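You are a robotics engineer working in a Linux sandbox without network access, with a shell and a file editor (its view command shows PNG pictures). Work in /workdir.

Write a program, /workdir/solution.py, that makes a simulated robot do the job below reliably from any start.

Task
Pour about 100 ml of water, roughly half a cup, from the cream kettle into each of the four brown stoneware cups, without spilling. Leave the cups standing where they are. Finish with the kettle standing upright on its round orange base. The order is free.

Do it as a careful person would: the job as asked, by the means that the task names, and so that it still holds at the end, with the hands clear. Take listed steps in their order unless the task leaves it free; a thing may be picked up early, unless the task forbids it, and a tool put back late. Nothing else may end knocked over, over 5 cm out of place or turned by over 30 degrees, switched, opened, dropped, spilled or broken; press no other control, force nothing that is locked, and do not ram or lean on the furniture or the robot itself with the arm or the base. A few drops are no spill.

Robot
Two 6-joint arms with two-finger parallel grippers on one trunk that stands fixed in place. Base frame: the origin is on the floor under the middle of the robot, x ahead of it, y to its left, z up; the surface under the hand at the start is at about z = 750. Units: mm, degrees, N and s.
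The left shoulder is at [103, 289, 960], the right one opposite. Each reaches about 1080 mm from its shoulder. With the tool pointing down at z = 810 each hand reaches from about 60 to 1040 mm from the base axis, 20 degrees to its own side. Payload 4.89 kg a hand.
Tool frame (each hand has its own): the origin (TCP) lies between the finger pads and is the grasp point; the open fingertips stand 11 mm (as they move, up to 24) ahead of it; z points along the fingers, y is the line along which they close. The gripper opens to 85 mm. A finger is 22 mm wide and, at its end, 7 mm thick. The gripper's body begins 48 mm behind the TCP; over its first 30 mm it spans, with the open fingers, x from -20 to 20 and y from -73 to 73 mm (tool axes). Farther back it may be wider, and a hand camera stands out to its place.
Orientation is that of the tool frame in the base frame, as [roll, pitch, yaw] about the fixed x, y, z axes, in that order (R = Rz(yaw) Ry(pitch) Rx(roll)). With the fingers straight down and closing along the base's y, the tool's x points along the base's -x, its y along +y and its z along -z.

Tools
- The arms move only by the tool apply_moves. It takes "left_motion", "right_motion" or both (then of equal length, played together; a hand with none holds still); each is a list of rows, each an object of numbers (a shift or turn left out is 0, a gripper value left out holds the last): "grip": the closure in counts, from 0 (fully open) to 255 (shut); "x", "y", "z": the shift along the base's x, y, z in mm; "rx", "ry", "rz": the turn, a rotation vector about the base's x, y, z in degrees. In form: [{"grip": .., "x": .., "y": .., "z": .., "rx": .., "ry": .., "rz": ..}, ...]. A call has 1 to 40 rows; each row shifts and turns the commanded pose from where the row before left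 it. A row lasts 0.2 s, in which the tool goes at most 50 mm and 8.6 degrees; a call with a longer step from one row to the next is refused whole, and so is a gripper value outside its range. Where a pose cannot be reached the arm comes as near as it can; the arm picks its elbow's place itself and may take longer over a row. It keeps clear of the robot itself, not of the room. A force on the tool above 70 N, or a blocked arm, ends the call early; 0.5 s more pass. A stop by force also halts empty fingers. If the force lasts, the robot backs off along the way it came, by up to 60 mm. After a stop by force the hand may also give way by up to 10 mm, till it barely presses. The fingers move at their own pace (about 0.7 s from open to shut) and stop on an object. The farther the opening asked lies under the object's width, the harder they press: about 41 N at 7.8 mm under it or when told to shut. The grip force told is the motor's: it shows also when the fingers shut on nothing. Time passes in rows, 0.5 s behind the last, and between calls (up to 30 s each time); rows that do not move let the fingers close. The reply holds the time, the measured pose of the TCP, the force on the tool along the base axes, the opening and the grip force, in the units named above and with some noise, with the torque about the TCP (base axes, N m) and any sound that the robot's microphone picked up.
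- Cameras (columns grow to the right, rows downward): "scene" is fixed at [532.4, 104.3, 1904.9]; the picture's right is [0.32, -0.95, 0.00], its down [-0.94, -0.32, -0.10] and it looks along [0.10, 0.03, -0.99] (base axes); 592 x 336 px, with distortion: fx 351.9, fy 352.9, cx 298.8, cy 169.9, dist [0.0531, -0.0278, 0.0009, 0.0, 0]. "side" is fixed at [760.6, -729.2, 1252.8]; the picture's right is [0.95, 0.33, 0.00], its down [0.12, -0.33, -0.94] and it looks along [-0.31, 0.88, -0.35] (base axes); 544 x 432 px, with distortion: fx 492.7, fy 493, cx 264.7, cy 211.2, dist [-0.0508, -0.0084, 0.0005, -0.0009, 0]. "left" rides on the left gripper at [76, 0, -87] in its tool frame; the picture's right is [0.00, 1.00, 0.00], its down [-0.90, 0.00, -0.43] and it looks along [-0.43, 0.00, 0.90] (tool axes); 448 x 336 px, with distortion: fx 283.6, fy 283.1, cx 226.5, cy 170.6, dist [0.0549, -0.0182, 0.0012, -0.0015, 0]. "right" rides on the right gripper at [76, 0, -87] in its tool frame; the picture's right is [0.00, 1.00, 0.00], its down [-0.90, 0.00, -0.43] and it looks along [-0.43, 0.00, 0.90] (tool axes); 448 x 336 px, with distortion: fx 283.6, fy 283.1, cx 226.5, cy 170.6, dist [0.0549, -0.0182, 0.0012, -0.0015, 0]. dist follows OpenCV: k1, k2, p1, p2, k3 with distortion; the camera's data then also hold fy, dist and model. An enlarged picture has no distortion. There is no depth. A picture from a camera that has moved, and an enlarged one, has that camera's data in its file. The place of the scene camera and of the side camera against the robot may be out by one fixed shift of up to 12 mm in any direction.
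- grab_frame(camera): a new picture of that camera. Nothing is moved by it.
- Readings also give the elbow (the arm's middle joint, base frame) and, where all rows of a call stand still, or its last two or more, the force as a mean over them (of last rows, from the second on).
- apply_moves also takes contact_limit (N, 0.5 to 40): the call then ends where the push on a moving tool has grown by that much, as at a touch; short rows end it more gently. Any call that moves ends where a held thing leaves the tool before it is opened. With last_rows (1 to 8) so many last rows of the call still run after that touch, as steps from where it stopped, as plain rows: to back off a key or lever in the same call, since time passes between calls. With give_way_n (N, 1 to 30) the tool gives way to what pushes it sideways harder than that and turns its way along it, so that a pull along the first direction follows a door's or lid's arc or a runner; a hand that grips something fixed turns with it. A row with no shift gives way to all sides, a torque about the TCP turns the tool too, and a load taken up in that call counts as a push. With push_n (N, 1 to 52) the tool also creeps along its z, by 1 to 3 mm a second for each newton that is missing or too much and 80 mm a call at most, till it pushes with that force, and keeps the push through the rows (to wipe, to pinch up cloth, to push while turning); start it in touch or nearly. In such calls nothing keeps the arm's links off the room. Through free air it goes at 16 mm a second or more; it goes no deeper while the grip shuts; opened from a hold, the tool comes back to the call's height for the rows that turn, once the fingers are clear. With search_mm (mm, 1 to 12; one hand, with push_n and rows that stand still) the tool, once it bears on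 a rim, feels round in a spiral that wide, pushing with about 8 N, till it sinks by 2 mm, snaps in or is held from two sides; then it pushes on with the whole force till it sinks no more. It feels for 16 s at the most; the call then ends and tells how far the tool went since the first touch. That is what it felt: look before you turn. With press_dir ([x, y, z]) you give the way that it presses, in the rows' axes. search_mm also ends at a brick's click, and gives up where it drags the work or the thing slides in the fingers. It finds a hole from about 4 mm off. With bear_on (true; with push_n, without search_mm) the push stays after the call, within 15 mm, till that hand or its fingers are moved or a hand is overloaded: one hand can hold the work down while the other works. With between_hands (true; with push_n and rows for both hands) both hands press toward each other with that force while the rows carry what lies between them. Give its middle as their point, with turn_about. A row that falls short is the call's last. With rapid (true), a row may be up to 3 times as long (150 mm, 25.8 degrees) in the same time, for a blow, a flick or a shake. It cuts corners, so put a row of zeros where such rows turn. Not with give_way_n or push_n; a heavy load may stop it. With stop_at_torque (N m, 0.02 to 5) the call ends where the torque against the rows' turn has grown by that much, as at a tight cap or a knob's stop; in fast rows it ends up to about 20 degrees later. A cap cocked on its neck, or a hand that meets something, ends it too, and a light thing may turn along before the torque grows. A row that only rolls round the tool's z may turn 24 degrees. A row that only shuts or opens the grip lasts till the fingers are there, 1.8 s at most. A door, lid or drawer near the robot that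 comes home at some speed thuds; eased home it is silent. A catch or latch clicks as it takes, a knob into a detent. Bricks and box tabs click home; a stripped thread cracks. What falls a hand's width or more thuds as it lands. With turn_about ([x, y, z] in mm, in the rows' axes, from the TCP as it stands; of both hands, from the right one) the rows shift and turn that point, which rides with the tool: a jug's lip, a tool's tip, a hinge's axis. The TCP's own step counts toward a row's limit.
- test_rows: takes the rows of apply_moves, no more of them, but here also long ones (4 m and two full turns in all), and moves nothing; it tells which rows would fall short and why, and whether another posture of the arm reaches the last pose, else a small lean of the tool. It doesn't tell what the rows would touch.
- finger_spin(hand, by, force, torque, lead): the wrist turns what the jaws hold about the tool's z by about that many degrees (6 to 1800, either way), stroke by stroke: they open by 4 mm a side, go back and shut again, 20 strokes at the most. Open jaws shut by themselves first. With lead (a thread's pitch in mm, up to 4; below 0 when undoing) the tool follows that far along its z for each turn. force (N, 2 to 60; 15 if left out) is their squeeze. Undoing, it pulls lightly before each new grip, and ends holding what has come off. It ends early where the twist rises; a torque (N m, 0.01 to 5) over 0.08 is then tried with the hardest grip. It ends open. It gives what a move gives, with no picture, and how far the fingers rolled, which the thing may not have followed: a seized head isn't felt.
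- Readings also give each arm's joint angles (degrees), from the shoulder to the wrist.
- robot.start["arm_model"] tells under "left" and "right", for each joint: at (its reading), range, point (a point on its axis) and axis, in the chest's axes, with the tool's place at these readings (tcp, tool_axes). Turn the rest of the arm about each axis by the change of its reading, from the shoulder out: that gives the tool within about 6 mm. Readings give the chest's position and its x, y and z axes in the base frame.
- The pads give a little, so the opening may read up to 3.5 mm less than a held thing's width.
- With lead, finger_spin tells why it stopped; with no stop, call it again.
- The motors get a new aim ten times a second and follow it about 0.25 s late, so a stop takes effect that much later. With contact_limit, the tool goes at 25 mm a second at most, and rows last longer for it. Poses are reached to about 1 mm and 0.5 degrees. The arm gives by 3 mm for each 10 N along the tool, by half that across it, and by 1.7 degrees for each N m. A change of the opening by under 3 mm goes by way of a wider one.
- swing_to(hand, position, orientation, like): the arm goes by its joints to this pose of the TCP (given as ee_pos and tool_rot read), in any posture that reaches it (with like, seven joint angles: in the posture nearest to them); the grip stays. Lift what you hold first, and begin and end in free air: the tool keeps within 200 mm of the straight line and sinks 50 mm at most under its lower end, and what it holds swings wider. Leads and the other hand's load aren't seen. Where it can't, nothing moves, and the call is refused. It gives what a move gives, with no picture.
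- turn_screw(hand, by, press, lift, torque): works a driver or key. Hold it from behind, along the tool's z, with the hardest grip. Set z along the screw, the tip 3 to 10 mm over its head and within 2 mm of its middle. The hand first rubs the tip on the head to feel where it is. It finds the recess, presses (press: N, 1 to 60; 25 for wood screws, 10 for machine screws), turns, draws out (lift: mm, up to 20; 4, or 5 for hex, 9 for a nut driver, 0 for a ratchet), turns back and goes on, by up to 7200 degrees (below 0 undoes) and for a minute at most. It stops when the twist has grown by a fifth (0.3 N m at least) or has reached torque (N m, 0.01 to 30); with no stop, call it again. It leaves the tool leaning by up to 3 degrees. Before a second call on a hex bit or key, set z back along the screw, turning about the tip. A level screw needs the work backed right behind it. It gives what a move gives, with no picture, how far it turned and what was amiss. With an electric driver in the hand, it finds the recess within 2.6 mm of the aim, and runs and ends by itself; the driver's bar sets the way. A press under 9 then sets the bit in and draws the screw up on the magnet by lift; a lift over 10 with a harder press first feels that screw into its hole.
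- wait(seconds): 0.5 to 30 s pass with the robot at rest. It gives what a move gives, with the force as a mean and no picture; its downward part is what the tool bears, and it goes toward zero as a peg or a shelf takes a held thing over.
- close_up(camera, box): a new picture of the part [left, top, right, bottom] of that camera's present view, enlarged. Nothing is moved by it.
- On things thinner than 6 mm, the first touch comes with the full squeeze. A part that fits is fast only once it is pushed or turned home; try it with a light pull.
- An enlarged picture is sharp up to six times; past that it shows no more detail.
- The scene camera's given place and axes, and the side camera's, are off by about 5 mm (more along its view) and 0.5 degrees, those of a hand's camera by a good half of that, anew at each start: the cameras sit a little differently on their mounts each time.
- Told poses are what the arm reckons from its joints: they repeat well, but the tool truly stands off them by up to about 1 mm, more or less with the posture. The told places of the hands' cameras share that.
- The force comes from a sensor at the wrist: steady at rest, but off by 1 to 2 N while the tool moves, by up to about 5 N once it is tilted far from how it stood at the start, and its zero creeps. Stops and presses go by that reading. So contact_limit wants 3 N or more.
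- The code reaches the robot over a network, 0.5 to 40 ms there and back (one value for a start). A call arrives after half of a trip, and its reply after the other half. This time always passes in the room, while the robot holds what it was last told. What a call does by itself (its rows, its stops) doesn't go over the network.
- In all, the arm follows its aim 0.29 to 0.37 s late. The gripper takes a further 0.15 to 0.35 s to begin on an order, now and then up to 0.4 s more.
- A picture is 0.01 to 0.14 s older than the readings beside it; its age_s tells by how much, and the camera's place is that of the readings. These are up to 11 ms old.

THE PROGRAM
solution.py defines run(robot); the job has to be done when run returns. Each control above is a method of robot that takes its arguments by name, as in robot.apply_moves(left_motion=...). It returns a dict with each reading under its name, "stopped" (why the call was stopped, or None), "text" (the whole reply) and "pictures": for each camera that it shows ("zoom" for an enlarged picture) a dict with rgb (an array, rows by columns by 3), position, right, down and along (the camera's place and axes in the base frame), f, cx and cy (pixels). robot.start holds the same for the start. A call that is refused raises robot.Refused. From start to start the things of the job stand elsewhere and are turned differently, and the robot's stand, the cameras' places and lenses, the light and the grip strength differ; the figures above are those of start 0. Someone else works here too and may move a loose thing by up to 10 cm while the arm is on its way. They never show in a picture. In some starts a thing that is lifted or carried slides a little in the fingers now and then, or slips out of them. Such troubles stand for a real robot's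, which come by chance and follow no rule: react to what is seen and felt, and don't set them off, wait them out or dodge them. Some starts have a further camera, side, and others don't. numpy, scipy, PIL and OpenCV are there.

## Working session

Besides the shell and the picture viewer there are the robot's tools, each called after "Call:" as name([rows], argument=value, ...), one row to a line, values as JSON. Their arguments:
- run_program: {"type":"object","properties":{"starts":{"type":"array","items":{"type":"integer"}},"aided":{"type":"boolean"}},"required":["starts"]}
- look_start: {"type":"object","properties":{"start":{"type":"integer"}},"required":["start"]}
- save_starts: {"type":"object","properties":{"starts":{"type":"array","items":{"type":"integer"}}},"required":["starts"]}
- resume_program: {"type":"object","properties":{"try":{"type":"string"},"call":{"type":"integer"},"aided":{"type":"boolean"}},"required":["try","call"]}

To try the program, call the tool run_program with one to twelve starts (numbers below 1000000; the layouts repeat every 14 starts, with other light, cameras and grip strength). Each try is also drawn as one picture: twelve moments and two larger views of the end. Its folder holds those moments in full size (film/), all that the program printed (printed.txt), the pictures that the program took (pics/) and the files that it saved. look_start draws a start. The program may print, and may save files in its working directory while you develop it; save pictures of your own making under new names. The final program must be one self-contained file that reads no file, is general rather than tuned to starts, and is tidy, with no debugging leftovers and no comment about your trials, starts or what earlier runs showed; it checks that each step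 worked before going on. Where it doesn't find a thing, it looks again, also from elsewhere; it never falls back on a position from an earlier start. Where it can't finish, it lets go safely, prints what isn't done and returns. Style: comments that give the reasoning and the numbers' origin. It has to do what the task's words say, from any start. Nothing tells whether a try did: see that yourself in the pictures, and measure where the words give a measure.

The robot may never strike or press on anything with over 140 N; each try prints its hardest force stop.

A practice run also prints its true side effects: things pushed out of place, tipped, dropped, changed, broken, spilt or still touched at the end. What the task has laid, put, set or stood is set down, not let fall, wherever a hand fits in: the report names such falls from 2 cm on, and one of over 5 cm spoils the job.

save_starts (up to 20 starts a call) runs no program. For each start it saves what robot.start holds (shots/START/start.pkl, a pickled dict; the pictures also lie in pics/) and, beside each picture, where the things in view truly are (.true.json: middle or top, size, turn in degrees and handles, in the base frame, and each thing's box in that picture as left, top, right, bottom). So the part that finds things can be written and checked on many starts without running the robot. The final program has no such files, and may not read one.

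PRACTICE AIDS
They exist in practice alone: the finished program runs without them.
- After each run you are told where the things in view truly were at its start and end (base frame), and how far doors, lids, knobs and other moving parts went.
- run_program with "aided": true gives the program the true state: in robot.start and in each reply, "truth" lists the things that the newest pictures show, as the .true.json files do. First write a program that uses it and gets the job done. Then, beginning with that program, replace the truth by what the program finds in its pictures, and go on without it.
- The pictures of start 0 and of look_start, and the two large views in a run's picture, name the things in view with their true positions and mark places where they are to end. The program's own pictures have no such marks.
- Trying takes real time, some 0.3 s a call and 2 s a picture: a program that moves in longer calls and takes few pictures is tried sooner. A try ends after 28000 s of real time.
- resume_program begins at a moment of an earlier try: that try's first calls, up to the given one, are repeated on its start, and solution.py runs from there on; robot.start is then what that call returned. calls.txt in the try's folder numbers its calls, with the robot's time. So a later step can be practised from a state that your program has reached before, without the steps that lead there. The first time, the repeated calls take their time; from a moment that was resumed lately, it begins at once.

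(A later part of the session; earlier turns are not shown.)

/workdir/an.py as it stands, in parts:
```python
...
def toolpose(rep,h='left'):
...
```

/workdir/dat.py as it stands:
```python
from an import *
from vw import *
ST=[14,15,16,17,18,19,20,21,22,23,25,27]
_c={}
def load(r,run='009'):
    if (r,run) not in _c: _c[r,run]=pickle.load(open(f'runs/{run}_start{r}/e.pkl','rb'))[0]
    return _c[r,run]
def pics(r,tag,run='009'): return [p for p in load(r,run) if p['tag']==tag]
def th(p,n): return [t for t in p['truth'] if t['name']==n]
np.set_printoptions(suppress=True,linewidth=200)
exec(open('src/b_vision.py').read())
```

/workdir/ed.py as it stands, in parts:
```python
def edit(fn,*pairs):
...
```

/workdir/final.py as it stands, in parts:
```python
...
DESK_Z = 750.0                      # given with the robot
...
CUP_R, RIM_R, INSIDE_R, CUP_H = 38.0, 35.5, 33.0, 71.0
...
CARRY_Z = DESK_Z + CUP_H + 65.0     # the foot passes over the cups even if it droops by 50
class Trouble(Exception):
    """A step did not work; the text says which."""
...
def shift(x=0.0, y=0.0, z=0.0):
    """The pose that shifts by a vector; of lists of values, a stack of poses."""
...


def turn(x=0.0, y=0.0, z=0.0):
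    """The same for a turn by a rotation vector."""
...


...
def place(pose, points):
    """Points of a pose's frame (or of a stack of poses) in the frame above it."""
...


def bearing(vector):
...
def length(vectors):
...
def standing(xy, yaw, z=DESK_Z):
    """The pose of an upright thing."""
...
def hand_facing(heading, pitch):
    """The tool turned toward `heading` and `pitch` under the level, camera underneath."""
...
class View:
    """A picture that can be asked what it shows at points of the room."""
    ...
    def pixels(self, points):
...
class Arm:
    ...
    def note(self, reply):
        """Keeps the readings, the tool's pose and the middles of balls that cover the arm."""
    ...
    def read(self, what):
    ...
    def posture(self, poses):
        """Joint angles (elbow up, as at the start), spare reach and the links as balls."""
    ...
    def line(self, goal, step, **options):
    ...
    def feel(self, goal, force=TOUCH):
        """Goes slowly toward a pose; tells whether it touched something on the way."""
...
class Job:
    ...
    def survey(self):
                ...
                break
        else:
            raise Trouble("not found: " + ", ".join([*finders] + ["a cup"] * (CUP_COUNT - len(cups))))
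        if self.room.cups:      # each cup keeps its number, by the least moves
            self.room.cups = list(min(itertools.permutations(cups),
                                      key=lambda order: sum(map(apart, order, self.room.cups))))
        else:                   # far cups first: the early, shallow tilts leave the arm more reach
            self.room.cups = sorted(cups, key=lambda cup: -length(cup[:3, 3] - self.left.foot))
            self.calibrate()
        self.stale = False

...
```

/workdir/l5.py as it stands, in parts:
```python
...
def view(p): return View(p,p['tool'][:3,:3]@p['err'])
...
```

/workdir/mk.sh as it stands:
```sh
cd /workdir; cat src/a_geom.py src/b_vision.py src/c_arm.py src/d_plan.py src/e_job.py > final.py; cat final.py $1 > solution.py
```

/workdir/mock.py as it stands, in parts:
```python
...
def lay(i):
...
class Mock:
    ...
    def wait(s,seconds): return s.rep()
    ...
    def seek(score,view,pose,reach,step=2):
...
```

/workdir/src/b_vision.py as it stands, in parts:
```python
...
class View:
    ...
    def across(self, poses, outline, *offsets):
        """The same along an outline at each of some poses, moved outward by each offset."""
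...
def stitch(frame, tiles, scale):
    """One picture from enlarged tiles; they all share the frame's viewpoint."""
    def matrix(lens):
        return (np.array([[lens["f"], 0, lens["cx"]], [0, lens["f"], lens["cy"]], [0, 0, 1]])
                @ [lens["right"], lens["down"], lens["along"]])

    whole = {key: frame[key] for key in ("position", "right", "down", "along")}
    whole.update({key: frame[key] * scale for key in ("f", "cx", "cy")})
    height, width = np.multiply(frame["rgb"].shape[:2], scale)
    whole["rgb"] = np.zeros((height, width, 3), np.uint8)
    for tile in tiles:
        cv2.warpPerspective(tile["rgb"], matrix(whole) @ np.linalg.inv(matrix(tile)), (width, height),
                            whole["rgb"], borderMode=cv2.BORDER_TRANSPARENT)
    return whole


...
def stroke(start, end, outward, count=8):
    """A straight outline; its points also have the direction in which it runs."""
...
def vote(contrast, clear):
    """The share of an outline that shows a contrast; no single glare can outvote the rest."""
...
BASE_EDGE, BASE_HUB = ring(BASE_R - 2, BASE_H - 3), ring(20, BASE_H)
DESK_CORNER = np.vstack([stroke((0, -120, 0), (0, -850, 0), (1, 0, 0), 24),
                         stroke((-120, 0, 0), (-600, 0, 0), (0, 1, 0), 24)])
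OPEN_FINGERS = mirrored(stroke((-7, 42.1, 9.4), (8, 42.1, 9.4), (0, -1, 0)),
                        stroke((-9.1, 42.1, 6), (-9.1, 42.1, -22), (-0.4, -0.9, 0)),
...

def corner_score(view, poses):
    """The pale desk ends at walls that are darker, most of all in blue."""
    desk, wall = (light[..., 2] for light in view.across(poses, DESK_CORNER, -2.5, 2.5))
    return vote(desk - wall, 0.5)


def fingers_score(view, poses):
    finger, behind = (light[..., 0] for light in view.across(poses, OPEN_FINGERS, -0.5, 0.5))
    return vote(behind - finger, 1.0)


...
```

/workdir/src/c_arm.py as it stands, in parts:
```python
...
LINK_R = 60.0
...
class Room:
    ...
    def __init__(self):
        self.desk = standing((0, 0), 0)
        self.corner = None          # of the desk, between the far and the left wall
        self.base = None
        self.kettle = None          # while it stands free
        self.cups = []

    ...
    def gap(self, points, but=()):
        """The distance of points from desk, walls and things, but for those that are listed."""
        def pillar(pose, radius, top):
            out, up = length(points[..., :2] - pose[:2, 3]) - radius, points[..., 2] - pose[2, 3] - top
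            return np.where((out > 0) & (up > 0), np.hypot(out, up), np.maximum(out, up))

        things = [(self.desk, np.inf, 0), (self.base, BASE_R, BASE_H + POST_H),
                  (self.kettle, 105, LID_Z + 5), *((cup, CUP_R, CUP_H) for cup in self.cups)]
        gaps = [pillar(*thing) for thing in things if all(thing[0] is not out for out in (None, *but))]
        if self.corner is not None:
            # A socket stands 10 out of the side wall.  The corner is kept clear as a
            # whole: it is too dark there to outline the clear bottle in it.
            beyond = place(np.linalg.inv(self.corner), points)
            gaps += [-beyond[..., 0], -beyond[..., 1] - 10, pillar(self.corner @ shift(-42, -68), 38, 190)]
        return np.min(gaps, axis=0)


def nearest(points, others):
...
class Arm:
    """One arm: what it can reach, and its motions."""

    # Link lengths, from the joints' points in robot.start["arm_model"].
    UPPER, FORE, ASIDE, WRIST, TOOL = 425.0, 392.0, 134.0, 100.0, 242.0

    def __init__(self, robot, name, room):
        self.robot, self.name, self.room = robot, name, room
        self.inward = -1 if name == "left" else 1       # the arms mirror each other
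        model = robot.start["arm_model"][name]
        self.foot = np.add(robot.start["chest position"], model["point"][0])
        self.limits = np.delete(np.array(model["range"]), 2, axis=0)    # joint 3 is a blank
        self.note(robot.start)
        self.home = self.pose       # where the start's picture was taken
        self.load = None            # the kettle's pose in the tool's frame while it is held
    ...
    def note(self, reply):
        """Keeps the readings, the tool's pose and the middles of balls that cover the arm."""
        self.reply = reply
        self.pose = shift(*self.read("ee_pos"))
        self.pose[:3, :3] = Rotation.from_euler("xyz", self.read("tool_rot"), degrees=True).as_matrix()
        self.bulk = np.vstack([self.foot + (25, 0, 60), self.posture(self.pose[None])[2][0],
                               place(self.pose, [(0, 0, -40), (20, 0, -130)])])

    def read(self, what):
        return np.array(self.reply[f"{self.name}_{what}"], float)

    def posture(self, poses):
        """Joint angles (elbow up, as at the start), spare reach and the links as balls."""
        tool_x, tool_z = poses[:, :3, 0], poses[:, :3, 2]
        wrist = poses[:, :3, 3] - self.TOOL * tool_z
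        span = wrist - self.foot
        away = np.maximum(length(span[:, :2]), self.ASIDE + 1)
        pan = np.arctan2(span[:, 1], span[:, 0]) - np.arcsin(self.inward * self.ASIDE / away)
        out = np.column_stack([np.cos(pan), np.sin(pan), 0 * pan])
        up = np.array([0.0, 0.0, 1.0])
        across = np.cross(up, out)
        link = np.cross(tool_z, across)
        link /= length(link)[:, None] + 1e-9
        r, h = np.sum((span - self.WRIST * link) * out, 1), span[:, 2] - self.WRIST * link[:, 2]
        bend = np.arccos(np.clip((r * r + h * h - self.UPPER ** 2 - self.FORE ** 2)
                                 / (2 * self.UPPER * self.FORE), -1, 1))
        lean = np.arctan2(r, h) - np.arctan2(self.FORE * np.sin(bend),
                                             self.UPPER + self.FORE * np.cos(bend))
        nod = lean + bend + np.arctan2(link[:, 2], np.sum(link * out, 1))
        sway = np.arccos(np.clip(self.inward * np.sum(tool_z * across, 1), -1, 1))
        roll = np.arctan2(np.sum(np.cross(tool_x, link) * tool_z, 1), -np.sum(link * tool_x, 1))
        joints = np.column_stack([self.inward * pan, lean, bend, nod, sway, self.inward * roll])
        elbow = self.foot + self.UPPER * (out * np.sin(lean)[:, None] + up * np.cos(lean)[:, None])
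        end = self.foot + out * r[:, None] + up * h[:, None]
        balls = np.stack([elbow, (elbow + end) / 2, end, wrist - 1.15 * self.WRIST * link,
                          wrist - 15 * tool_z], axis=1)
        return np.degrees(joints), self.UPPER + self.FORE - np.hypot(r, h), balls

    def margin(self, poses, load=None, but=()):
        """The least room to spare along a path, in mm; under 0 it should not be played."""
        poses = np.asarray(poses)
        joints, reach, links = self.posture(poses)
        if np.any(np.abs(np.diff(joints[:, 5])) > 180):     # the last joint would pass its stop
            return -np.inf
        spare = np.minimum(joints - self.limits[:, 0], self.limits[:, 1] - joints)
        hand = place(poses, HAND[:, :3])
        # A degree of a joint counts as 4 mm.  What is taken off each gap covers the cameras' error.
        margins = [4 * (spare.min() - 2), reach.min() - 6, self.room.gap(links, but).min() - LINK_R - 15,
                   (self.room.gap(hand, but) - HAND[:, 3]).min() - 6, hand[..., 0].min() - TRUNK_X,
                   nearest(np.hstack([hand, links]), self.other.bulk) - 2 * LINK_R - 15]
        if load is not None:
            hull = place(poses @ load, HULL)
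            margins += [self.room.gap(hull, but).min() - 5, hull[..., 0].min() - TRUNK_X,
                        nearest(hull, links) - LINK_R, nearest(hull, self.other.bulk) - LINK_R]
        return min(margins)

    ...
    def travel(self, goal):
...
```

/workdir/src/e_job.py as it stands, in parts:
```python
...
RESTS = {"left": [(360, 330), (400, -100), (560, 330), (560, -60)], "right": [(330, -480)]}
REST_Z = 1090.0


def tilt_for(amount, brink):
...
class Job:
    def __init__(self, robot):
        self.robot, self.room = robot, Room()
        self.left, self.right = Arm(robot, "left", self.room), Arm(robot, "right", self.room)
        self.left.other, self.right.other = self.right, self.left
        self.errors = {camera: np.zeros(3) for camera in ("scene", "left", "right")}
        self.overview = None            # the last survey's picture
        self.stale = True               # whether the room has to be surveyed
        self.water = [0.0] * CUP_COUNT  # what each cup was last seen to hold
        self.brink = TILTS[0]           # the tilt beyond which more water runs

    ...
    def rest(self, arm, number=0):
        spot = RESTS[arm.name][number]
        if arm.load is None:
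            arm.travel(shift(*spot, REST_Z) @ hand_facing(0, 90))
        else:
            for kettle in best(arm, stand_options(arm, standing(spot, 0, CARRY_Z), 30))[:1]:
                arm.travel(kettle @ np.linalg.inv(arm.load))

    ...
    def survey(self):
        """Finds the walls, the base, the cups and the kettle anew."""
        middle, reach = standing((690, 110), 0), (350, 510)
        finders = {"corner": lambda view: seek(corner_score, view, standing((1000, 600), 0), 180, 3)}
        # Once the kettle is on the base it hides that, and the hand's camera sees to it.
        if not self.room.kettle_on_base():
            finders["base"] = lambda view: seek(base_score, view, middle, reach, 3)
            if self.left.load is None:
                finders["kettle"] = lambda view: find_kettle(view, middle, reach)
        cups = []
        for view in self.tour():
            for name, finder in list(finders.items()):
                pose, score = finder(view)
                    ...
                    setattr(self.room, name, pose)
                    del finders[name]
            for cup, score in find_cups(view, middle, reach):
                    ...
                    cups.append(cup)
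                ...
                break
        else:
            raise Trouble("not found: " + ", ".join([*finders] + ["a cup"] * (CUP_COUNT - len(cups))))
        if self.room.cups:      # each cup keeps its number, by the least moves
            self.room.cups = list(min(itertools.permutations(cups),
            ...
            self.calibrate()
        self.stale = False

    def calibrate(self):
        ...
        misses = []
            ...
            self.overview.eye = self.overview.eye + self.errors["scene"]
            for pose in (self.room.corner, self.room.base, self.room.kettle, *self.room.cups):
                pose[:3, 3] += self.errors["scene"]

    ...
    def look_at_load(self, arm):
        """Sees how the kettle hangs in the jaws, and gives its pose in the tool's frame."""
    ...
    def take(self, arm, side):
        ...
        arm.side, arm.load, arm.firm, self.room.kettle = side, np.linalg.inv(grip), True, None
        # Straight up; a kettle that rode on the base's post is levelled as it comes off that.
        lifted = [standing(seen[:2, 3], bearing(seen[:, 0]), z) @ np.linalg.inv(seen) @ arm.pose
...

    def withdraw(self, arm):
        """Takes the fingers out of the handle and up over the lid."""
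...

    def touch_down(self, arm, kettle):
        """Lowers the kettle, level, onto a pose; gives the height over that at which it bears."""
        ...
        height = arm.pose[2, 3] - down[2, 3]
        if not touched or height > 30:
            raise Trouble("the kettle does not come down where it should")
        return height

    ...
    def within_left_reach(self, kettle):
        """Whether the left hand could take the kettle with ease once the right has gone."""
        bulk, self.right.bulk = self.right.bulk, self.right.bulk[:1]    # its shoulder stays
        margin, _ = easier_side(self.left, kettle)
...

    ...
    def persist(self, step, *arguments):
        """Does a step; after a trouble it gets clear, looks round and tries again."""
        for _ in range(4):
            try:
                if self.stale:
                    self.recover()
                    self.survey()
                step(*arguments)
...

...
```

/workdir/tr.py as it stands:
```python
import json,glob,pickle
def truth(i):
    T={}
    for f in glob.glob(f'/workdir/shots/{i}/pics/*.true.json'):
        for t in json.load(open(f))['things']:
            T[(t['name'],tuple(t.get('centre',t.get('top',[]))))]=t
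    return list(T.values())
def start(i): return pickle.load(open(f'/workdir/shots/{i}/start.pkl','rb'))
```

```bash
cd /workdir && python - <<'EOF'
import pickle,glob,re,numpy as np
OUT,LOG,EV=pickle.load(open('runs/019_start48/e.pkl','rb'))
print(LOG[111][2]['text']); print(LOG[111][2].keys())
rows=[]
for f in sorted(sum([glob.glob(f'runs/{r}_start*/e.pkl') for r in ('010','011','012','015','016','019')],[])):
    OUT,LOG,EV=pickle.load(open(f,'rb'))
    for i,l in enumerate(LOG):
        if l[0]=='apply_moves':
            m=re.search(r"left joints allow.*\[(.*), (.*)\]",l[2]['text']); q=l[2]['left_joint angles']
            if m: rows.append((*q,float(m[1]),float(m[2])))
            for t in l[2]['text'].splitlines():
                if 'changed by as much' in t and len(rows)%50==0: print(t)
R=np.array(rows); np.save('/tmp/R.npy',R); np.set_printoptions(precision=0,suppress=True,linewidth=200)
R=np.unique(R.round(),axis=0); print(len(R)); print(R[np.argsort(-R[:,5])][:25]); print(R[np.argsort(R[:,5])][:6]); print(R[np.argsort(-R[:,0])][:12])
EOF
python lg4.py 019 48 150 226 | grep water
```

```text
time_s: 234.3
left_ee_pos: [439.3, 242.0, 972.3]
left_tool_rot: [111.5, 28.0, 158.6]
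left_wrist_force: [-0.3, 0.3, -9.3]
left_mean force: [-0.3, 0.67, -9.54]
left_torque: [0.06, 0.23, -0.1]
left_grip_width: 14.5
left_grip_force: 34.9
left_joint angles: [38.1, 11.0, 0.0, 128.1, 121.4, 160.2, 48.4]
left_elbow: [119.1, 365.0, 1377.1]
right_ee_pos: [329.7, -480.3, 1090.1]
right_tool_rot: [-180.0, 0.1, -180.0]
right_wrist_force: [0.4, 0.3, 0.0]
right_mean force: [0.23, 0.35, -0.14]
right_torque: [-0.05, 0.07, -0.01]
right_grip_width: 85.1
right_grip_force: 0.2
right_joint angles: [-41.7, -36.0, 0.0, 121.8, 85.9, 89.9, -41.7]
right_elbow: [-121.8, -249.1, 1303.9]
left joints allow a turn about the tool's z of: [140.0, 0.0]
chest position: [0.1, 0.0, 959.9]
chest axes: [[1.0, 0.0, -0.0002], [0.0, 1.0, -0.0001], [0.0002, 0.0001, 1.0]]
dict_keys(['stopped', 'text', 'time_s', 'left_ee_pos', 'left_tool_rot', 'left_wrist_force', 'left_mean force', 'left_torque', 'left_grip_width', 'left_grip_force', 'left_joint angles', 'left_elbow', 'right_ee_pos', 'right_tool_rot', 'right_wrist_force', 'right_mean force', 'right_torque', 'right_grip_width', 'right_grip_force', 'right_joint angles', 'right_elbow', "left joints allow a turn about the tool's z of", 'chest position', 'chest axes'])
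stopped in row 9 (left hand): the force on the tool changed by as much as was asked; the commanded pose now lies on the row's line, as far along as the tool got
stopped in row 39 (left hand): the force on the tool changed by as much as was asked; the commanded pose now lies on the row's line, as far along as the tool got
3323
[[  19.   22.    0.  112.  112.  161.   46.  130.    0.]
 [  22.   29.    0.  123.  189.  161.  -15.  160. -190.]
 [  20.   28.    0.  136.  215.  161.  -37.  140. -210.]
 [  36.   31.    0.   91.   77.  161.   64.  240. -110.]
 [  18.   30.    0.  124.  195.  160.  -17.  160. -190.]
 [  38.   11.    0.  128.  121.  160.   48.  140.    0.]
 [  22.   30.    0.  124.  194.  160.  -19.  150. -190.]
 [  25.   56.    0.   58.  124.  160.   28.  120.  -10.]
 [  30.   10.    0.  122.   82.  160.   69.  240. -100.]
 [  22.   25.    0.  125.  173.  160.    4.  180. -170.]
 [  43.   11.    0.  120.   78.  159.   72.  240. -100.]
 [  44.    3.    0.  134.  106.  159.   72.  240. -100.]
 [  34.   31.    0.  132.  221.  159.  -43.  130. -220.]
 [  43.  -11.    0.  128.   93.  159.   69.  240. -100.]
 [  18.   34.    0.   95.  121.  159.   38.  130.  -10.]
 [  22.   28.    0.  125.  192.  159.  -16.  160. -190.]
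 [  20.   43.    0.   80.  122.  159.   30.  200. -140.]
 [  37.    8.    0.  133.  134.  158.   43.  210. -130.]
 [  45.   13.    0.  117.   70.  158.   80.  250.  -90.]
 [  16.   30.    0.  122.  190.  158.  -19.  150. -190.]
 [  35.   30.    0.  127.  207.  158.  -35.  140. -210.]
 [  30.   10.    0.  122.   75.  158.   74.  250. -100.]
 [  29.    9.    0.  123.   78.  158.   73.  250. -100.]
 [  16.   32.    0.  121.  200.  158.  -26.  150. -200.]
 [  24.   11.    0.  122.   94.  158.   66.  240. -110.]]
[[  20.   22.    0.  116.  127.   16.  -35.  140. -210.]
 [  -9.    1.    0.  133.   93.   19.  -63.  110. -240.]
 [ -10.    2.    0.  132.   88.   19.  -64.  110. -240.]
 [  -2.   34.    0.  103.  150.   20.  -16.  160. -190.]
 [  -7.   -4.    0.  143.  123.   22.  -49.  120. -220.]
 [  -6.   -4.    0.  143.  124.   22.  -47.  120. -220.]]
[[  66.   34.    0.   88.  114.  152.  103.  270.  -70.]
 [  66.   34.    0.   87.  113.  152.  103.  280.  -70.]
 [  66.   34.    0.   85.  108.  151.  103.  270.  -70.]
 [  65.   33.    0.   88.  116.  148.   96.  270.  -70.]
 [  63.   40.    0.  111.  188.  141.   45.  220. -130.]
 [  63.   31.    0.  110.  180.  141.   45.  220. -130.]
 [  63.   31.    0.   98.   93.  131.  138.  310.  -30.]
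 [  62.   39.    0.  101.  135.  153.   95.  270.  -80.]
 [  62.   38.    0.   91.   85.  141.  143.  310.  -30.]
 [  62.   21.    0.   93.   78.  132.  137.  310.  -30.]
 [  62.   30.    0.  102.   98.  132.  136.  310.  -40.]
 [  62.   31.    0.  102.   98.  132.  137.  310.  -40.]]
165    fill look_past_kettle #64 rim [520.5 145.8] 0.93 water 61 0.15
177    fill look_past_kettle #68 rim [520.2 146. ] 0.93 water 71 0.87
188    fill look_past_kettle #72 rim [518.2 144. ] 0.92 water 103 0.96
```

```bash
cd /workdir && cat > sc.py <<'EOF'
import pickle,glob,re; from final import *; from an import toolpose
np.set_printoptions(precision=0,suppress=True,linewidth=200)
class R: pass
r=R(); r.start=pickle.load(open('shots/0/start.pkl','rb')); j=Job(r); a=j.left
ok=[];bad=[]
for f in sorted(sum([glob.glob(f'runs/{r}_start*/e.pkl') for r in ('010','011','012','015','016','019')],[])):
    OUT,LOG,EV=pickle.load(open(f,'rb'))
    for i,l in enumerate(LOG):
        if l[0]=='apply_moves':
            q=l[2]['left_joint angles']; t=l[2].get("left joints allow a turn about the tool's z of")
            if t is None: continue
            P=toolpose(l[2]); ok.append(P)
            for al,full in ((t[0],175+q[6]),(t[1],q[6]-175)):
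                s=np.sign(full)
                if abs(full-al)>14: bad.append(P@turn(z=al+10*s))
                if not 50<q[5]<130: ok+=[P@turn(z=z) for z in np.arange(0,al+s,10*s)]
ok=np.array(ok);bad=np.array(bad); pickle.dump((ok,bad),open('/tmp/sc.pkl','wb'))
def d(P,c):
    L=a.posture(P)[2]; e,w=L[:,0],L[:,2]; p=place(P,c); t=np.clip(np.sum((p-e)*(w-e),1)/392**2,0,1); return length(p-e-t[:,None]*(w-e))
print(len(ok),len(bad)); print(np.unique(a.posture(bad)[0][:,2:].round(-0),axis=0)[::3].tolist())
for c in ((82,0,-100),(76,0,-87),(90,0,-90),(70,0,-80)): print(c,np.percentile(d(ok,c),[0,.1,1,5]),np.percentile(d(bad,c),[0,25,50,75,90,100]))
EOF
python sc.py
```

```text
79672 12
[[59.0, 124.0, 160.0, -102.0], [95.0, 121.0, 159.0, 59.0], [128.0, 122.0, 160.0, -102.0]]
(82, 0, -100) [31. 35. 46. 62.] [114. 122. 123. 129. 131. 131.]
(76, 0, -87) [43. 48. 58. 73.] [114. 122. 123. 129. 130. 130.]
(90, 0, -90) [32. 37. 47. 64.] [119. 128. 128. 135. 137. 137.]
(70, 0, -80) [53. 57. 66. 81.] [114. 122. 122. 128. 129. 129.]
```

```bash
cd /workdir && cat > cov.py <<'EOF'
import pickle,glob,json; from final import *
for d in sorted(glob.glob('shots/*'),key=lambda s:int(s[6:])):
    st=pickle.load(open(d+'/start.pkl','rb')); v=View(st['pictures']['scene'],0); T=json.load(open(d+'/pics/000_scene.true.json')); T=T if isinstance(T,list) else T.get('things',T)
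    inv=lambda P:(lambda p:((p>0)&(p<v.size)).all(-1))(v.pixels(np.array(P,float)))
    far=inv([(1000,y,750) for y in range(-250,480,10)]).mean(); side=inv([(x,600,750) for x in range(400,880,10)]).mean()
    rims=inv([(x,y,821) for x in range(420,1000,20) for y in range(-150,420,20)]).mean()
    n=sum(t['name']=='stoneware cup' for t in T)
    if min(far,side,rims)<.95: print(d[6:],'far %.2f side %.2f rims %.2f'%(far,side,rims),n,round(v.picture['f']),v.size,end=' | ')
print(len(glob.glob('shots/*')))
EOF
python cov.py
```

```text
4 far 0.95 side 1.00 rims 1.00 4 308 [592 336] | 17 far 0.86 side 1.00 rims 1.00 4 447 [592 336] | 20 far 1.00 side 0.75 rims 0.99 4 410 [592 336] | 23 far 0.81 side 1.00 rims 1.00 4 352 [592 336] | 27 far 0.93 side 1.00 rims 1.00 4 279 [592 336] | 201 far 1.00 side 0.83 rims 1.00 4 311 [592 336] | 202 far 0.66 side 1.00 rims 0.98 4 380 [592 336] | 204 far 0.86 side 1.00 rims 1.00 4 309 [592 336] | 205 far 1.00 side 0.58 rims 1.00 4 398 [592 336] | 207 far 0.23 side 1.00 rims 0.95 4 342 [592 336] | 210 far 0.82 side 1.00 rims 1.00 4 340 [592 336] | 211 far 0.93 side 1.00 rims 1.00 4 366 [592 336] | 214 far 0.90 side 1.00 rims 1.00 4 393 [592 336] | 215 far 0.95 side 0.44 rims 1.00 4 323 [592 336] | 217 far 0.95 side 0.96 rims 1.00 4 298 [592 336] | 48
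```

```bash
cd /workdir && cat > sc.py <<'EOF'
import pickle,glob,re; from final import *; from an import toolpose
np.set_printoptions(precision=0,suppress=True,linewidth=200)
class R: pass
r=R(); r.start=pickle.load(open('shots/0/start.pkl','rb')); j=Job(r); a=j.left
Ps=[];Q=[]
for f in sorted(sum([glob.glob(f'runs/{r}_start*/e.pkl') for r in ('010','011','012','015','016','019')],[])):
    OUT,LOG,EV=pickle.load(open(f,'rb'))
    for i,l in enumerate(LOG):
        if l[0]=='apply_moves':
            q=l[2]['left_joint angles']; t=l[2].get("left joints allow a turn about the tool's z of")
            if t is None or (Q and abs(np.array(q[3:])-Q[-1][:4]).max()<1.5): continue
            Ps.append(toolpose(l[2])); Q.append([*q[3:],*t,abs(175+q[6]-t[0])>14 or abs(q[6]-175-t[1])>14])
Ps=np.array(Ps);Q=np.array(Q)
L=a.posture(Ps)[2]
def d(P,c,e,w):
    p=place(P,c); t=np.clip(np.sum((p-e)*(w-e),1)/length(w-e)**2,0,1); return length(p-e-t[:,None]*(w-e))
D=np.column_stack([d(Ps,c,L[:,0],L[:,2]) for c in ((76,0,-87),(0,0,-100),(0,70,-60),(0,-70,-60))])
o=np.argsort(-Q[:,2])[:26]
np.set_printoptions(precision=1); print(np.column_stack([Q,D.round()])[o][np.argsort(Q[o,3])])
EOF
python sc.py
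```

```text
[[ 131.9  221.   158.9  -43.   130.  -220.     0.    48.   109.   135.   126. ]
 [ 135.5  214.6  160.8  -36.8  140.  -210.     0.    46.   109.   133.   128. ]
 [ 127.4  207.3  158.4  -34.8  140.  -210.     0.    49.   113.   142.   136. ]
 [ 124.2  194.   160.   -18.7  150.  -190.     0.    46.   111.   133.   147. ]
 [ 124.2  195.2  159.8  -16.8  160.  -190.     0.    47.   112.   131.   150. ]
 [ 125.3  192.   158.8  -16.3  160.  -190.     0.    49.   112.   132.   152. ]
 [ 123.2  188.7  160.9  -14.8  160.  -190.     0.    46.   110.   131.   149. ]
 [ 108.3  176.6  158.2  -12.1  160.  -180.     0.    52.   113.   130.   157. ]
 [  86.9  163.9  158.3   -4.1  170.  -180.     0.    59.   113.   122.   163. ]
 [ 124.9  172.6  159.8    3.8  180.  -170.     0.    64.   111.   113.   166. ]
 [  58.5  123.5  160.1   28.4  120.   -10.     1.    93.   111.    89.   180. ]
 [  80.1  122.3  158.9   29.9  200.  -140.     0.    97.   112.    88.   183. ]
 [  94.9  121.3  159.4   38.3  130.   -10.     1.   107.   112.    80.   185. ]
 [ 112.2  112.4  161.1   46.   130.     0.     1.   112.   110.    74.   185. ]
 [ 128.1  121.4  160.2   48.4  140.     0.     1.   117.   111.    74.   186. ]
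 [  91.2   76.6  160.7   64.1  240.  -110.     0.   134.   110.    68.   188. ]
 [ 128.2   92.8  158.5   68.4  240.  -100.     0.   143.   113.    71.   190. ]
 [ 128.2   93.2  158.6   68.7  240.  -100.     0.   143.   113.    71.   190. ]
 [ 122.3   82.5  160.    69.1  240.  -100.     0.   141.   111.    69.   188. ]
 [ 120.    79.5  158.4   69.7  240.  -100.     0.   144.   113.    71.   190. ]
 [ 104.3   83.9  158.1   71.   240.  -100.     0.   146.   113.    72.   190. ]
 [ 134.5  106.3  159.2   71.5  240.  -100.     0.   145.   112.    71.   189. ]
 [ 119.7   78.5  159.    72.4  240.  -100.     0.   146.   112.    71.   189. ]
 [ 122.9   77.5  158.2   73.1  250.  -100.     0.   148.   113.    73.   190. ]
 [ 121.7   75.2  158.2   73.5  250.  -100.     0.   149.   113.    73.   190. ]
 [ 111.9   71.7  158.5   75.2  250.  -100.     0.   150.   113.    73.   190. ]]
```

```bash
cd /workdir && cat > src/x_t.py <<'EOF'


def run(robot):
    j=Job(robot); a=j.left; P=a.pose
    def say(i):
        r=a.reply; k=[t for t in r['truth'] if t['name']=='electric kettle']
        print(i,r['time_s'],r['left_ee_pos'][2],r['left_wrist_force'],r['left_grip_width'],r['left_grip_force'],[(t['centre'],t['yaw'],t['tilt']) for t in k],(r['stopped'] or '')[:60])
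    a.line(shift(z=12)@P,5); say('off')
    for i in range(6):
        s=a.feel(shift(z=136)@P,4); say(i)
        if not s or a.read('grip_width')<5: break
    for i in range(2): a.note(robot.wait(seconds=.5)); say('w')
EOF
sh mk.sh src/x_t.py
```

```text
(no output)
```

Call:
resume_program(try="019_start39", call=19, aided=true)

```text
start 39: the program ran to its end; ended at 42 s after 5 calls; force stops 0; side effects: kettle is still touched; picture: runs/022_start39/film.png
truly, at the start (base frame, mm): electric kettle middle [550.0, -219.0, 824.0], turned -2.0 degrees; stoneware cup middle [753.0, 251.0, 785.0], turned 58.0 degrees; stoneware cup middle [801.0, -84.0, 785.0], turned -179.0 degrees; stoneware cup middle [459.0, 257.0, 785.0], turned -68.0 degrees; stoneware cup middle [581.0, 109.0, 785.0], turned 128.0 degrees; kettle base top [812.0, 505.0, 766.0], turned -90.0 degrees; kettle lid middle [533.0, -218.0, 896.0], turned to 0.0 degrees (shut 0.0, open 80.0); kettle lid button middle [605.0, -221.0, 898.0], slid to -0.0 (shut 0.0, open 3.0); mobile phone middle [563.0, 429.0, 755.0], turned -84.0 degrees; earbud case lid middle [682.0, 496.0, 770.0], turned to -0.0 degrees (shut 0.0, open 100.0); kettle switch middle [611.0, -221.0, 765.0], turned to -0.0 degrees (shut 0.0, open 14.0); earbud case middle [682.0, 496.0, 757.0], turned -66.0 degrees; lipstick middle [724.0, 503.0, 755.0], turned -74.0 degrees
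truly, at the end (base frame, mm): electric kettle middle [553.0, -214.0, 945.0], turned -7.0 degrees; stoneware cup middle [753.0, 251.0, 785.0], turned 58.0 degrees; stoneware cup middle [801.0, -84.0, 785.0], turned -179.0 degrees; stoneware cup middle [459.0, 257.0, 785.0], turned -68.0 degrees; stoneware cup middle [581.0, 109.0, 785.0], turned 128.0 degrees; kettle base top [812.0, 505.0, 766.0], turned -90.0 degrees; kettle lid button middle [604.0, -230.0, 1020.0], slid to -0.0 (shut 0.0, open 3.0); kettle lid middle [533.0, -220.0, 1016.0], turned to 0.0 degrees (shut 0.0, open 80.0); kettle switch middle [618.0, -215.0, 890.0], turned to 0.0 degrees (shut 0.0, open 14.0); cleaning cloth middle [645.0, -411.0, 755.0], its own corners [[497.0, -362.0, 751.0], [633.0, -545.0, 751.0], [775.0, -464.0, 775.0], [644.0, -292.0, 773.0]], 66% lying open; tea bag middle [497.0, -660.0, 760.0]; teaspoon middle [532.0, -578.0, 757.0], turned -2.0 degrees; tea bag middle [560.0, -658.0, 760.0]; bamboo dish middle [560.0, -658.0, 757.0], turned -89.0 degrees
truly, parts that move: kettle lid turns from 0 (shut) to 80 (open) degrees: 0 at the start, 0 to 0 on the way, 0 at the end; kettle lid button slides from 0 (shut) to 3 (open) mm: -0 at the start, -0 to -0 on the way, -0 at the end; earbud case lid turns from 0 (shut) to 100 (open) degrees: -0 at the start, -0 to -0 on the way, -0 at the end; kettle switch turns from 0 (shut) to 14 (open) degrees: -0 at the start, -0 to -0 on the way, 0 at the end
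off 31.2 864.4 [-0.4, 0.1, -12.2] 14.8 37.8 [([552.0, -216.0, 829.0], -5.0, 3)] 
0 33.4 889.3 [3.0, 0.7, -1.8] 28.0 0.1 [([561.0, -215.0, 836.0], -8.0, 11)] stopped in row 8 (left hand): the force on the tool changed 
1 39.8 988.9 [-0.4, 0.2, -12.6] 17.1 37.7 [([553.0, -214.0, 945.0], -7.0, 7)] 
w 40.8 988.9 [-0.6, -0.1, -12.6] 17.1 37.8 [([553.0, -214.0, 945.0], -7.0, 7)] 
w 41.8 988.9 [-0.6, 0.1, -13.1] 17.1 37.6 [([553.0, -214.0, 945.0], -7.0, 7)]
```

```bash
cd /workdir && cp -r src bak/src_019 && python - <<'EOF'
from ed import edit
edit('src/b_vision.py',
('''    """One picture from enlarged tiles; they all share the frame's viewpoint."""''',
 '''    """One picture from enlarged tiles, which share the frame's viewpoint; NaN where none lies."""'''),
('''    whole["rgb"] = np.zeros((height, width, 3), np.uint8)
    for tile in tiles:
        cv2.warpPerspective(tile["rgb"], matrix(whole) @ np.linalg.inv(matrix(tile)), (width, height),
                            whole["rgb"], borderMode=cv2.BORDER_TRANSPARENT)
''','''    whole["rgb"] = np.full((height, width, 3), np.nan, np.float32)
    for tile in tiles:
        cv2.warpPerspective(tile["rgb"].astype(np.float32), matrix(whole) @ np.linalg.inv(matrix(tile)),
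                            (width, height), whole["rgb"], borderMode=cv2.BORDER_TRANSPARENT)
'''),
(('DESK_CORNER = ','OPEN_FINGERS ='),'WALL_FOOT = stroke((0, -150, 0), (0, 150, 0), (1, 0, 0), 24)\n'),
(('def corner_score','def fingers_score'),'''def wall_score(view, poses):
    """The pale desk ends at a wall that is both darker and browner."""
    desk, wall = view.across(poses, WALL_FOOT, -4, 4)
    return vote(np.minimum((desk - wall)[..., 2], (wall - desk) @ (2, 0, -2)), 0.5)


'''))
edit('src/c_arm.py',
('''        self.corner = None          # of the desk, between the far and the left wall
''','''        self.far_wall = self.side_wall = None
'''),
(('        if self.corner is not None:','        return np.min(gaps'),'''        if self.far_wall is not None and self.side_wall is not None:
            # A socket stands 10 out of the side wall.  The corner is kept clear as a
            # whole: it is too dark there to outline the clear bottle in it.
            far, side = self.far_wall[0, 3], self.side_wall[1, 3]
            gaps += [far - points[..., 0], side - 10 - points[..., 1],
                     pillar(standing((far - 42, side - 68), 0), 38, 190)]
'''),
('''        """Keeps the readings, the tool's pose and the middles of balls that cover the arm."""''',
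 '''        """Keeps the readings, the tool's pose and the room that the arm takes up."""'''),
(('        self.bulk = np.vstack([self.foot','    def read('),'''        self.bulk = self.cover(self.pose)

    def cover(self, pose):
        """The middles of balls that cover the whole arm at a pose of its tool."""
        return np.vstack([self.foot, self.posture(pose[None])[2][0],
                          place(pose, [(0, 0, -40), (20, 0, -130)])])

'''),
('''        balls = np.stack([elbow, (elbow + end) / 2, end, wrist - 1.15 * self.WRIST * link,
''','''        upper = np.linspace(self.foot, elbow, 4) + self.inward * self.ASIDE * across
        balls = np.stack([*upper, elbow, (elbow + end) / 2, end, wrist - 1.15 * self.WRIST * link,
'''),
('''                   nearest(np.hstack([hand, links]), self.other.bulk) - 2 * LINK_R - 15]
''','''                   nearest(np.hstack([hand, links]), self.other.bulk) - 2 * LINK_R - 35,
                   15 * (self.FOLDED - joints[:, 4].max())]
'''),
('''134.0, 100.0, 242.0
''','''134.0, 100.0, 242.0
    FOLDED = 159.0      # the fifth joint goes no farther: the gripper is then at the forearm
'''))
edit('src/e_job.py',
('''        self.stale = True               # whether the room has to be surveyed
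''','''        self.stale = True               # whether the room has to be surveyed
        self.vain_tours = 0             # surveys in a row that have missed something
'''),
('''        """Finds the walls, the base, the cups and the kettle anew."""''','''        """Finds the base, the cups and the kettle anew, and the first time the walls."""'''),
('''        middle, reach = standing((690, 110), 0), (350, 510)
        finders = {"corner": lambda view: seek(corner_score, view, standing((1000, 600), 0), 180, 3)}
''','''        middle, reach = standing((690, 110), 0), (350, 510)     # the left arm's part of the desk
        finders = {}
        if not self.room.cups:
            finders["far_wall"] = lambda view: seek(wall_score, view, standing((1000, 120), 0), (180, 240), 3)
            finders["side_wall"] = lambda view: seek(wall_score, view, standing((640, 600), 90), (90, 180), 3)
'''),
('''        else:
            raise Trouble("not found''','''        else:
            self.vain_tours += 1
            raise Trouble("not found'''),
('''        self.stale = False
''','''        self.stale, self.vain_tours = False, 0
'''),
('''            for pose in (self.room.corner, self.room.base, self.room.kettle, *self.room.cups):
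''','''            room = self.room
            for pose in (room.far_wall, room.side_wall, room.base, room.kettle, *room.cups):
'''),
('''            arm.travel(shift(*spot, REST_Z) @ hand_facing(0, 90))
''','''            arm.travel(waiting_at(spot))
'''),
('''REST_Z = 1090.0

''','''

def waiting_at(spot):
    """The empty hand pointing down over a spot, as high as at the start."""
    return shift(*spot, DESK_Z + 340) @ hand_facing(0, 90)

'''),
('''self.right.bulk, self.right.bulk[:1]    # its shoulder stays''','''self.right.bulk, self.right.cover(waiting_at(RESTS["right"][0]))'''),
(('        # Straight up; a kettle that rode','    def withdraw'),'''        self.lift(arm, seen)

    def lift(self, arm, kettle):
        """Lifts the kettle by feel; if a jerk leaves it askew in the jaws, stands it back."""
        carried = standing(kettle[:2, 3], bearing(kettle[:, 0]), CARRY_Z) @ np.linalg.inv(kettle) @ arm.pose
        arm.line(shift(z=12) @ arm.pose, 5)     # arm and grip give by 8 till they have its weight
        for _ in range(3):
            if not arm.feel(carried, 4):        # twice the sensor's error in motion
                return
            arm.note(self.robot.wait(seconds=0.5))      # it has to hang still for the picture
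            self.look_at_load(arm)
            if not arm.firm:
                break
        self.touch_down(arm, kettle)
        self.room.kettle = kettle
        self.withdraw(arm)

'''),
('''        if not touched or height > 30:
''','''        if not touched or height > CUP_H - 15:      # so high, it has met a cup
'''),
('''        for _ in range(4):
            try:
''','''        for _ in range(4):
            if self.vain_tours == 2:    # every view of the desk has been tried twice
                break
            try:
'''))
EOF
sh mk.sh; cat mock.py; cat m2.py
```

```text
import sys,time,io,contextlib,numpy as np, final as S
from tr import truth,start
from final import shift,turn,standing,place,length,bearing
def lay(i):
    T=truth(i); g=lambda n:[t for t in T if t['name']==n]
    k=g('electric kettle')[0]; K=standing(k['centre'],k['yaw']+180)@shift(16); ph=g('mobile phone')[0]['centre']
    return K,[standing(c['centre'],0) for c in g('stoneware cup')],[standing(b['top'],0) for b in g('kettle base') if 'top' in b][0],standing((997+ph[0]-563,597+ph[1]-429),0)
class Mock:
    class Refused(Exception): pass
    def __init__(s,i,seed=None,slip=0,spin=0):
        s.start=start(i); s.K,s.cups,s.base,s.corner=lay(i%14); s.rng=np.random.default_rng(seed); s.slip=slip
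        if seed is not None:
            for thing in [s.K]+s.cups[:seed%3]:
                for _ in range(100):
                    a=s.rng.uniform(0,7); q=thing[:2,3]+s.rng.uniform(30,100)*np.array([np.cos(a),np.sin(a)]); R=105 if thing is s.K else 38
                    if q[0]<s.corner[0,3]-R and q[1]>-240 and all(length(q-o[:2,3])>R+r+5 for o,r in [(s.K,105),(s.base,69)]+[(c,38) for c in s.cups] if o is not thing): thing[:2,3]=q; break
            s.K=s.K@turn(z=s.rng.uniform(-spin,spin))
        s.K0=s.K.copy(); s.T={}
        for h in('left','right'):
            P=shift(*s.start[h+'_ee_pos']); P[:3,:3]=S.Rotation.from_euler('xyz',s.start[h+'_tool_rot'],degrees=True).as_matrix(); s.T[h]=P
        s.w=dict(left=85,right=85); s.held=None; s.t=0; s.pics=0; s.lean=0; s.brink=42; s.water=[0]*4; s.takes=''; s.spill=0
    def rep(s,stop=None):
        r={'stopped':stop}
        for h in s.T: r.update({h+'_ee_pos':s.T[h][:3,3],h+'_tool_rot':S.Rotation.from_matrix(s.T[h][:3,:3]).as_euler('xyz',degrees=True),h+'_grip_width':s.w[h],h+'_wrist_force':[0,0,-10.*(s.held==h)]})
        return r
    def wait(s,seconds): return s.rep()
    def apply_moves(s,contact_limit=None,**k):
        (n,rows),=k.items(); h=n[:-7]; s.t+=.5
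        for r in rows:
            s.t+=.2; d=[r.get(a,0) for a in 'xyz']; w=[r.get('r'+a,0) for a in 'xyz']
            if length(d)>50 or length(w)>8.6: raise Mock.Refused('long')
            T=turn(*w)@s.T[h]; T[:3,3]=s.T[h][:3,3]+d; s.T[h]=T
            if 'grip' in r:
                s.w[h]={0:85,128:43,160:31,255:14.7}[r['grip']]
                if r['grip']==255:
                    s.side=1 if T[:3,2]@s.K[:3,1]<0 else -1; s.held=h; s.L=np.linalg.inv(T)@s.K; s.lean=0; s.takes+=h[0]
                elif s.held==h: s.held=None; s.K=standing(s.K[:2,3],bearing(s.K[:,0]),766 if length(s.K[:2,3]-s.base[:2,3])<50 else 750)
            if s.held==h:
                if s.rng.random()<s.slip: s.lean=min(12,s.lean+4)
                s.K=T@s.L@S.drooping(s.side,s.lean,s.lean,0); tilt=np.degrees(np.arcsin(-s.K[2,0]))
                if tilt>s.brink:
                    dd=[length(place(s.K,S.LIP)[:2]-c[:2,3]) for c in s.cups]; s.water[np.argmin(dd)]+=(17.5-.2*(tilt-42))*(tilt-s.brink); s.brink=tilt; s.spill+=min(dd)>25
                if contact_limit and tilt<5 and s.K[2,3]<(765 if length(s.K[:2,3]-s.base[:2,3])<50 else 749): return s.rep('touch')
        return s.rep()
    def grab_frame(s,camera): s.pics+=1; return {'pictures':s.start['pictures']}
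    def close_up(s,camera,box): s.pics+=1; return {'pictures':{'zoom':s.start['pictures'][camera]}}
def go(i,seed=None,slip=0,spin=0):
    m=Mock(i,seed,slip,spin)
    def seek(score,view,pose,reach,step=2):
        t={S.corner_score:[m.corner],S.base_score:[m.base],S.cup_score:m.cups,S.rim_score:m.cups}[score]; return min(t,key=lambda c:S.apart(c,pose)).copy(),0.9
    S.seek=seek; S.find_kettle=lambda v,p,r:(m.K.copy(),.9); S.find_cups=lambda v,p,r:[(c.copy(),.9) for c in m.cups]; S.mount_error=lambda v,t:(np.zeros(3),.9)
    S.fit=lambda sc,v,posed,*t:(posed(*[0]*len(t)),.9,np.array([0,m.lean,m.lean,0] if len(t)==4 else [0]*len(t))); S.stitch=lambda f,t,s:f
    S.water_line=lambda v,c:(lambda w:(w/S.ML_PER_MM+S.EMPTY_Z,.9*(w>35)))(m.water[np.argmin([S.apart(c,o) for o in m.cups])])
    S.is_bare=lambda v,q:q[1]>-200 and all(length(np.array(q)-o[:2,3])>96+r for o,r in [(m.K0,95),(m.base,69)]+[(c,45) for c in m.cups])
    t0=time.time(); o=io.StringIO()
    with contextlib.redirect_stdout(o): S.run(m)
    bad=sorted({l for l in o.getvalue().splitlines() if not l.startswith('Done') and 'holds' not in l})
    return f'{i} {seed} K {m.K0[:2,3].round()} {bearing(-m.K0[:,0]):.0f} sim {m.t:.0f} pics {m.pics} cpu {time.time()-t0:.0f} {m.takes} {np.round(m.water)} spill {m.spill} {bad}'
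if __name__=='__main__':
    for i in range(14): print(go(i,slip=0.004*(i%2)),flush=True)
import mock,sys
for seed in range(int(sys.argv[1]),int(sys.argv[2])):
    r=mock.go(seed%14,seed,0.003*(seed%2),180)
    if not r.endswith('spill 0 []'): print(r,flush=True)
```

```bash
cd /workdir && sed -i 's/S.corner_score:/S.wall_score:/' mock.py && cat > wl.py <<'EOF'
import pickle,sys,glob; from final import *; import mock
fr=pickle.load(open('shots/0/start.pkl','rb'))['pictures']['scene']
def walls(v,c):
    a,s=seek(wall_score,v,standing((1000,120),0),(180,240),3); b,t=seek(wall_score,v,standing((640,600),90),(90,180),3)
    return [(round(a[0,3]-c[0,3]),round(float(s),2)),(round(b[1,3]-c[1,3]),round(float(t),2))]
class Multi(View):
    def __init__(s,t): s.v=[View(x,0) for x in t]
    def at(s,P):
        o=s.v[0].at(P)
        for v in s.v[1:]: o=np.where(np.isnan(o),v.at(P),o)
        return o
R=[]
for d in sorted(sum([glob.glob(f'runs/{r}_start*') for r in ('010','011','012','015','016','019')],[])):
    OUT,LOG,EV=pickle.load(open(d+'/e.pkl','rb')); n=int(d[14:]); c=mock.lay(n%14)[3]
    k=[p['tag'] for p in OUT].index('calibrate'); R.append((d[5:],'scene',walls(Multi([p for p in OUT[:k] if p['cam']=='scene'][:9]),c)))
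    R.append((d[5:],'hand0',walls(View(OUT[k],0),c)))
    for i,p in enumerate([p for p in OUT if p['tag']=='tour' and p['load'] is None][:4]): R.append((d[5:],'hand%d'%i,walls(View(p,0),c)))
for kind in ('scene','hand0','hand1','hand2','hand3'):
    for w in (0,1):
        X=[(r[2][w][1],r[2][w][0],r[0][9:]) for r in R if r[1]==kind]
        print(kind,'far side'.split()[w],len(X),'true low',sorted(x for x in X if abs(x[1])<16)[:4],'false high',sorted(x for x in X if abs(x[1])>=16)[::-1][:3])
EOF
python wl.py; python mock.py | cut -c1-150; nproc
```

```text
scene far 48 true low [(0.29, -2, '49'), (0.93, 0, '44'), (0.96, 1, '40'), (0.96, 2, '30')] false high [(0.99, 20, '24'), (0.99, 20, '24'), (0.11, -45, '42')]
scene side 48 true low [(0.56, 7, '34'), (0.56, 7, '34'), (0.56, 7, '34'), (0.73, 13, '48')] false high [(0.98, 22, '17'), (0.98, 17, '35'), (0.98, 17, '35')]
hand0 far 53 true low [] false high [(0.35, -182, '29'), (0.3, -176, '29'), (0.3, -177, '29')]
hand0 side 53 true low [(0.55, -1, '33'), (0.6, -1, '38'), (0.6, -1, '38'), (0.6, 0, '28')] false high []
hand1 far 5 true low [] false high [(0.11, -168, '39'), (0.08, -134, '28'), (0.06, -106, '38')]
hand1 side 5 true low [] false high [(0.0, -177, '39'), (0.0, -177, '38'), (0.0, -177, '29')]
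hand2 far 5 true low [(0.6, -5, '28'), (0.62, 11, '39'), (0.69, -10, '38'), (0.72, -4, '28')] false high [(0.28, -172, '29')]
hand2 side 5 true low [(0.94, 2, '38'), (0.97, -5, '29'), (0.97, 1, '28'), (0.97, 1, '28')] false high []
hand3 far 5 true low [(0.62, -5, '28'), (0.66, 13, '39'), (0.69, -8, '29'), (0.74, -5, '28')] false high []
hand3 side 5 true low [] false high [(0.0, -177, '39'), (0.0, -177, '38'), (0.0, -177, '29')]
0 None K [ 550. -191.] 10 sim 192 pics 44 cpu 2 l [101. 102.  96.  93.] spill 0 []
1 None K [ 516. -106.] -77 sim 241 pics 46 cpu 2 ll [ 93. 102. 101.  96.] spill 0 []
2 None K [ 644. -113.] 1 sim 196 pics 45 cpu 2 l [102. 101.  93.  96.] spill 0 []
3 None K [574.  16.] -23 sim 195 pics 43 cpu 2 l [101. 102.  93.  96.] spill 0 []
4 None K [488. -44.] 33 sim 191 pics 43 cpu 2 l [101. 102.  96.  93.] spill 0 []
5 None K [719. -98.] 44 sim 230 pics 46 cpu 2 ll [101. 102.  96.  93.] spill 0 []
6 None K [641. -28.] 13 sim 195 pics 44 cpu 2 l [102. 101.  93.  96.] spill 0 []
7 None K [573. -74.] 170 sim 277 pics 52 cpu 3 lll [102.  93. 101.  96.] spill 0 []
8 None K [692. -96.] 147 sim 192 pics 43 cpu 2 l [101. 102.  96.  93.] spill 0 []
9 None K [ 738. -140.] 156 sim 244 pics 49 cpu 3 ll [101. 102.  96.  93.] spill 0 []
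10 None K [ 875. -169.] 32 sim 194 pics 43 cpu 2 l [102. 101.  93.  96.] spill 0 []
11 None K [ 533. -218.] -2 sim 272 pics 47 cpu 2 lll [101. 102.  96.  93.] spill 0 []
12 None K [ 877. -117.] 146 sim 239 pics 46 cpu 2 rl [102. 101.  93.  96.] spill 0 []
13 None K [771. -16.] -177 sim 232 pics 48 cpu 2 ll [102. 101.  96.  93.] spill 0 []
2
```

```bash
cd /workdir && sed -i "s/        print(kind,'far side'.split()\[w\],len(X),'true low',.*/        print(kind,'far side'.split()[w],'bias %.1f'%np.mean([x[1] for x in X if x[0]>.45] or 0),'low',[x[0] for x in sorted(x for x in X if abs(x[1])<25)[:3]],'false',[x[0] for x in sorted(x for x in X if abs(x[1])>=25)[::-1][:1]],end=' | ')/; s/('scene','hand0','hand1','hand2','hand3')/('scene','hand0','hand2')/" wl.py && python wl.py; echo; sed -i 's/WALL_FOOT, -4, 4)/WALL_FOOT, -3, 6)/' src/b_vision.py; sh mk.sh; python wl.py; echo; (timeout 400 python m2.py 0 60 > /tmp/m1.txt & timeout 400 python m2.py 60 120 > /tmp/m2.txt; wait); cat /tmp/m1.txt /tmp/m2.txt | cut -c1-260
```

```text
scene far bias 2.7 low [0.29, 0.93, 0.96] false [0.11] | scene side bias 1.5 low [0.56, 0.56, 0.56] false [] | hand0 far bias 0.0 low [] false [0.35] | hand0 side bias 0.5 low [0.55, 0.6, 0.6] false [] | hand2 far bias -2.0 low [0.6, 0.62, 0.69] false [0.28] | hand2 side bias 0.8 low [0.94, 0.97, 0.97] false [] | 
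scene far bias 1.4 low [0.29, 0.95, 0.95] false [0.11] | scene side bias -0.4 low [0.52, 0.52, 0.52] false [] | hand0 far bias 0.0 low [] false [0.36] | hand0 side bias -1.3 low [0.56, 0.59, 0.59] false [] | hand2 far bias -3.8 low [0.6, 0.63, 0.71] false [0.28] | hand2 side bias -1.0 low [0.95, 0.97, 0.97] false [] | 
6 34 K [732. -25.] 7 sim 627 pics 150 cpu 8 lllllllll [ 74. 103.  95.  95.] spill 0 ['Trouble: there is no room to pour with the hand on this side of the handle']
12 68 K [ 791. -139.] 13 sim 248 pics 56 cpu 3 ll [102. 101.  93.  96.] spill 0 ['Trouble: there is no room to pour with the hand on this side of the handle']
6 104 K [713. -59.] 98 sim 248 pics 58 cpu 2 ll [102. 101.  93.  96.] spill 0 ['Trouble: there is no room to pour with the hand on this side of the handle']
12 110 K [ 941. -102.] -9 sim 448 pics 290 cpu 4  [0 0 0 0] spill 0 ['Not done: the kettle is not on its base.', "Trouble: no hand has room at the kettle's handle"]
6 118 K [734.  -6.] 24 sim 248 pics 58 cpu 3 ll [102. 101.  93.  96.] spill 0 ['Trouble: there is no room to pour with the hand on this side of the handle']
```

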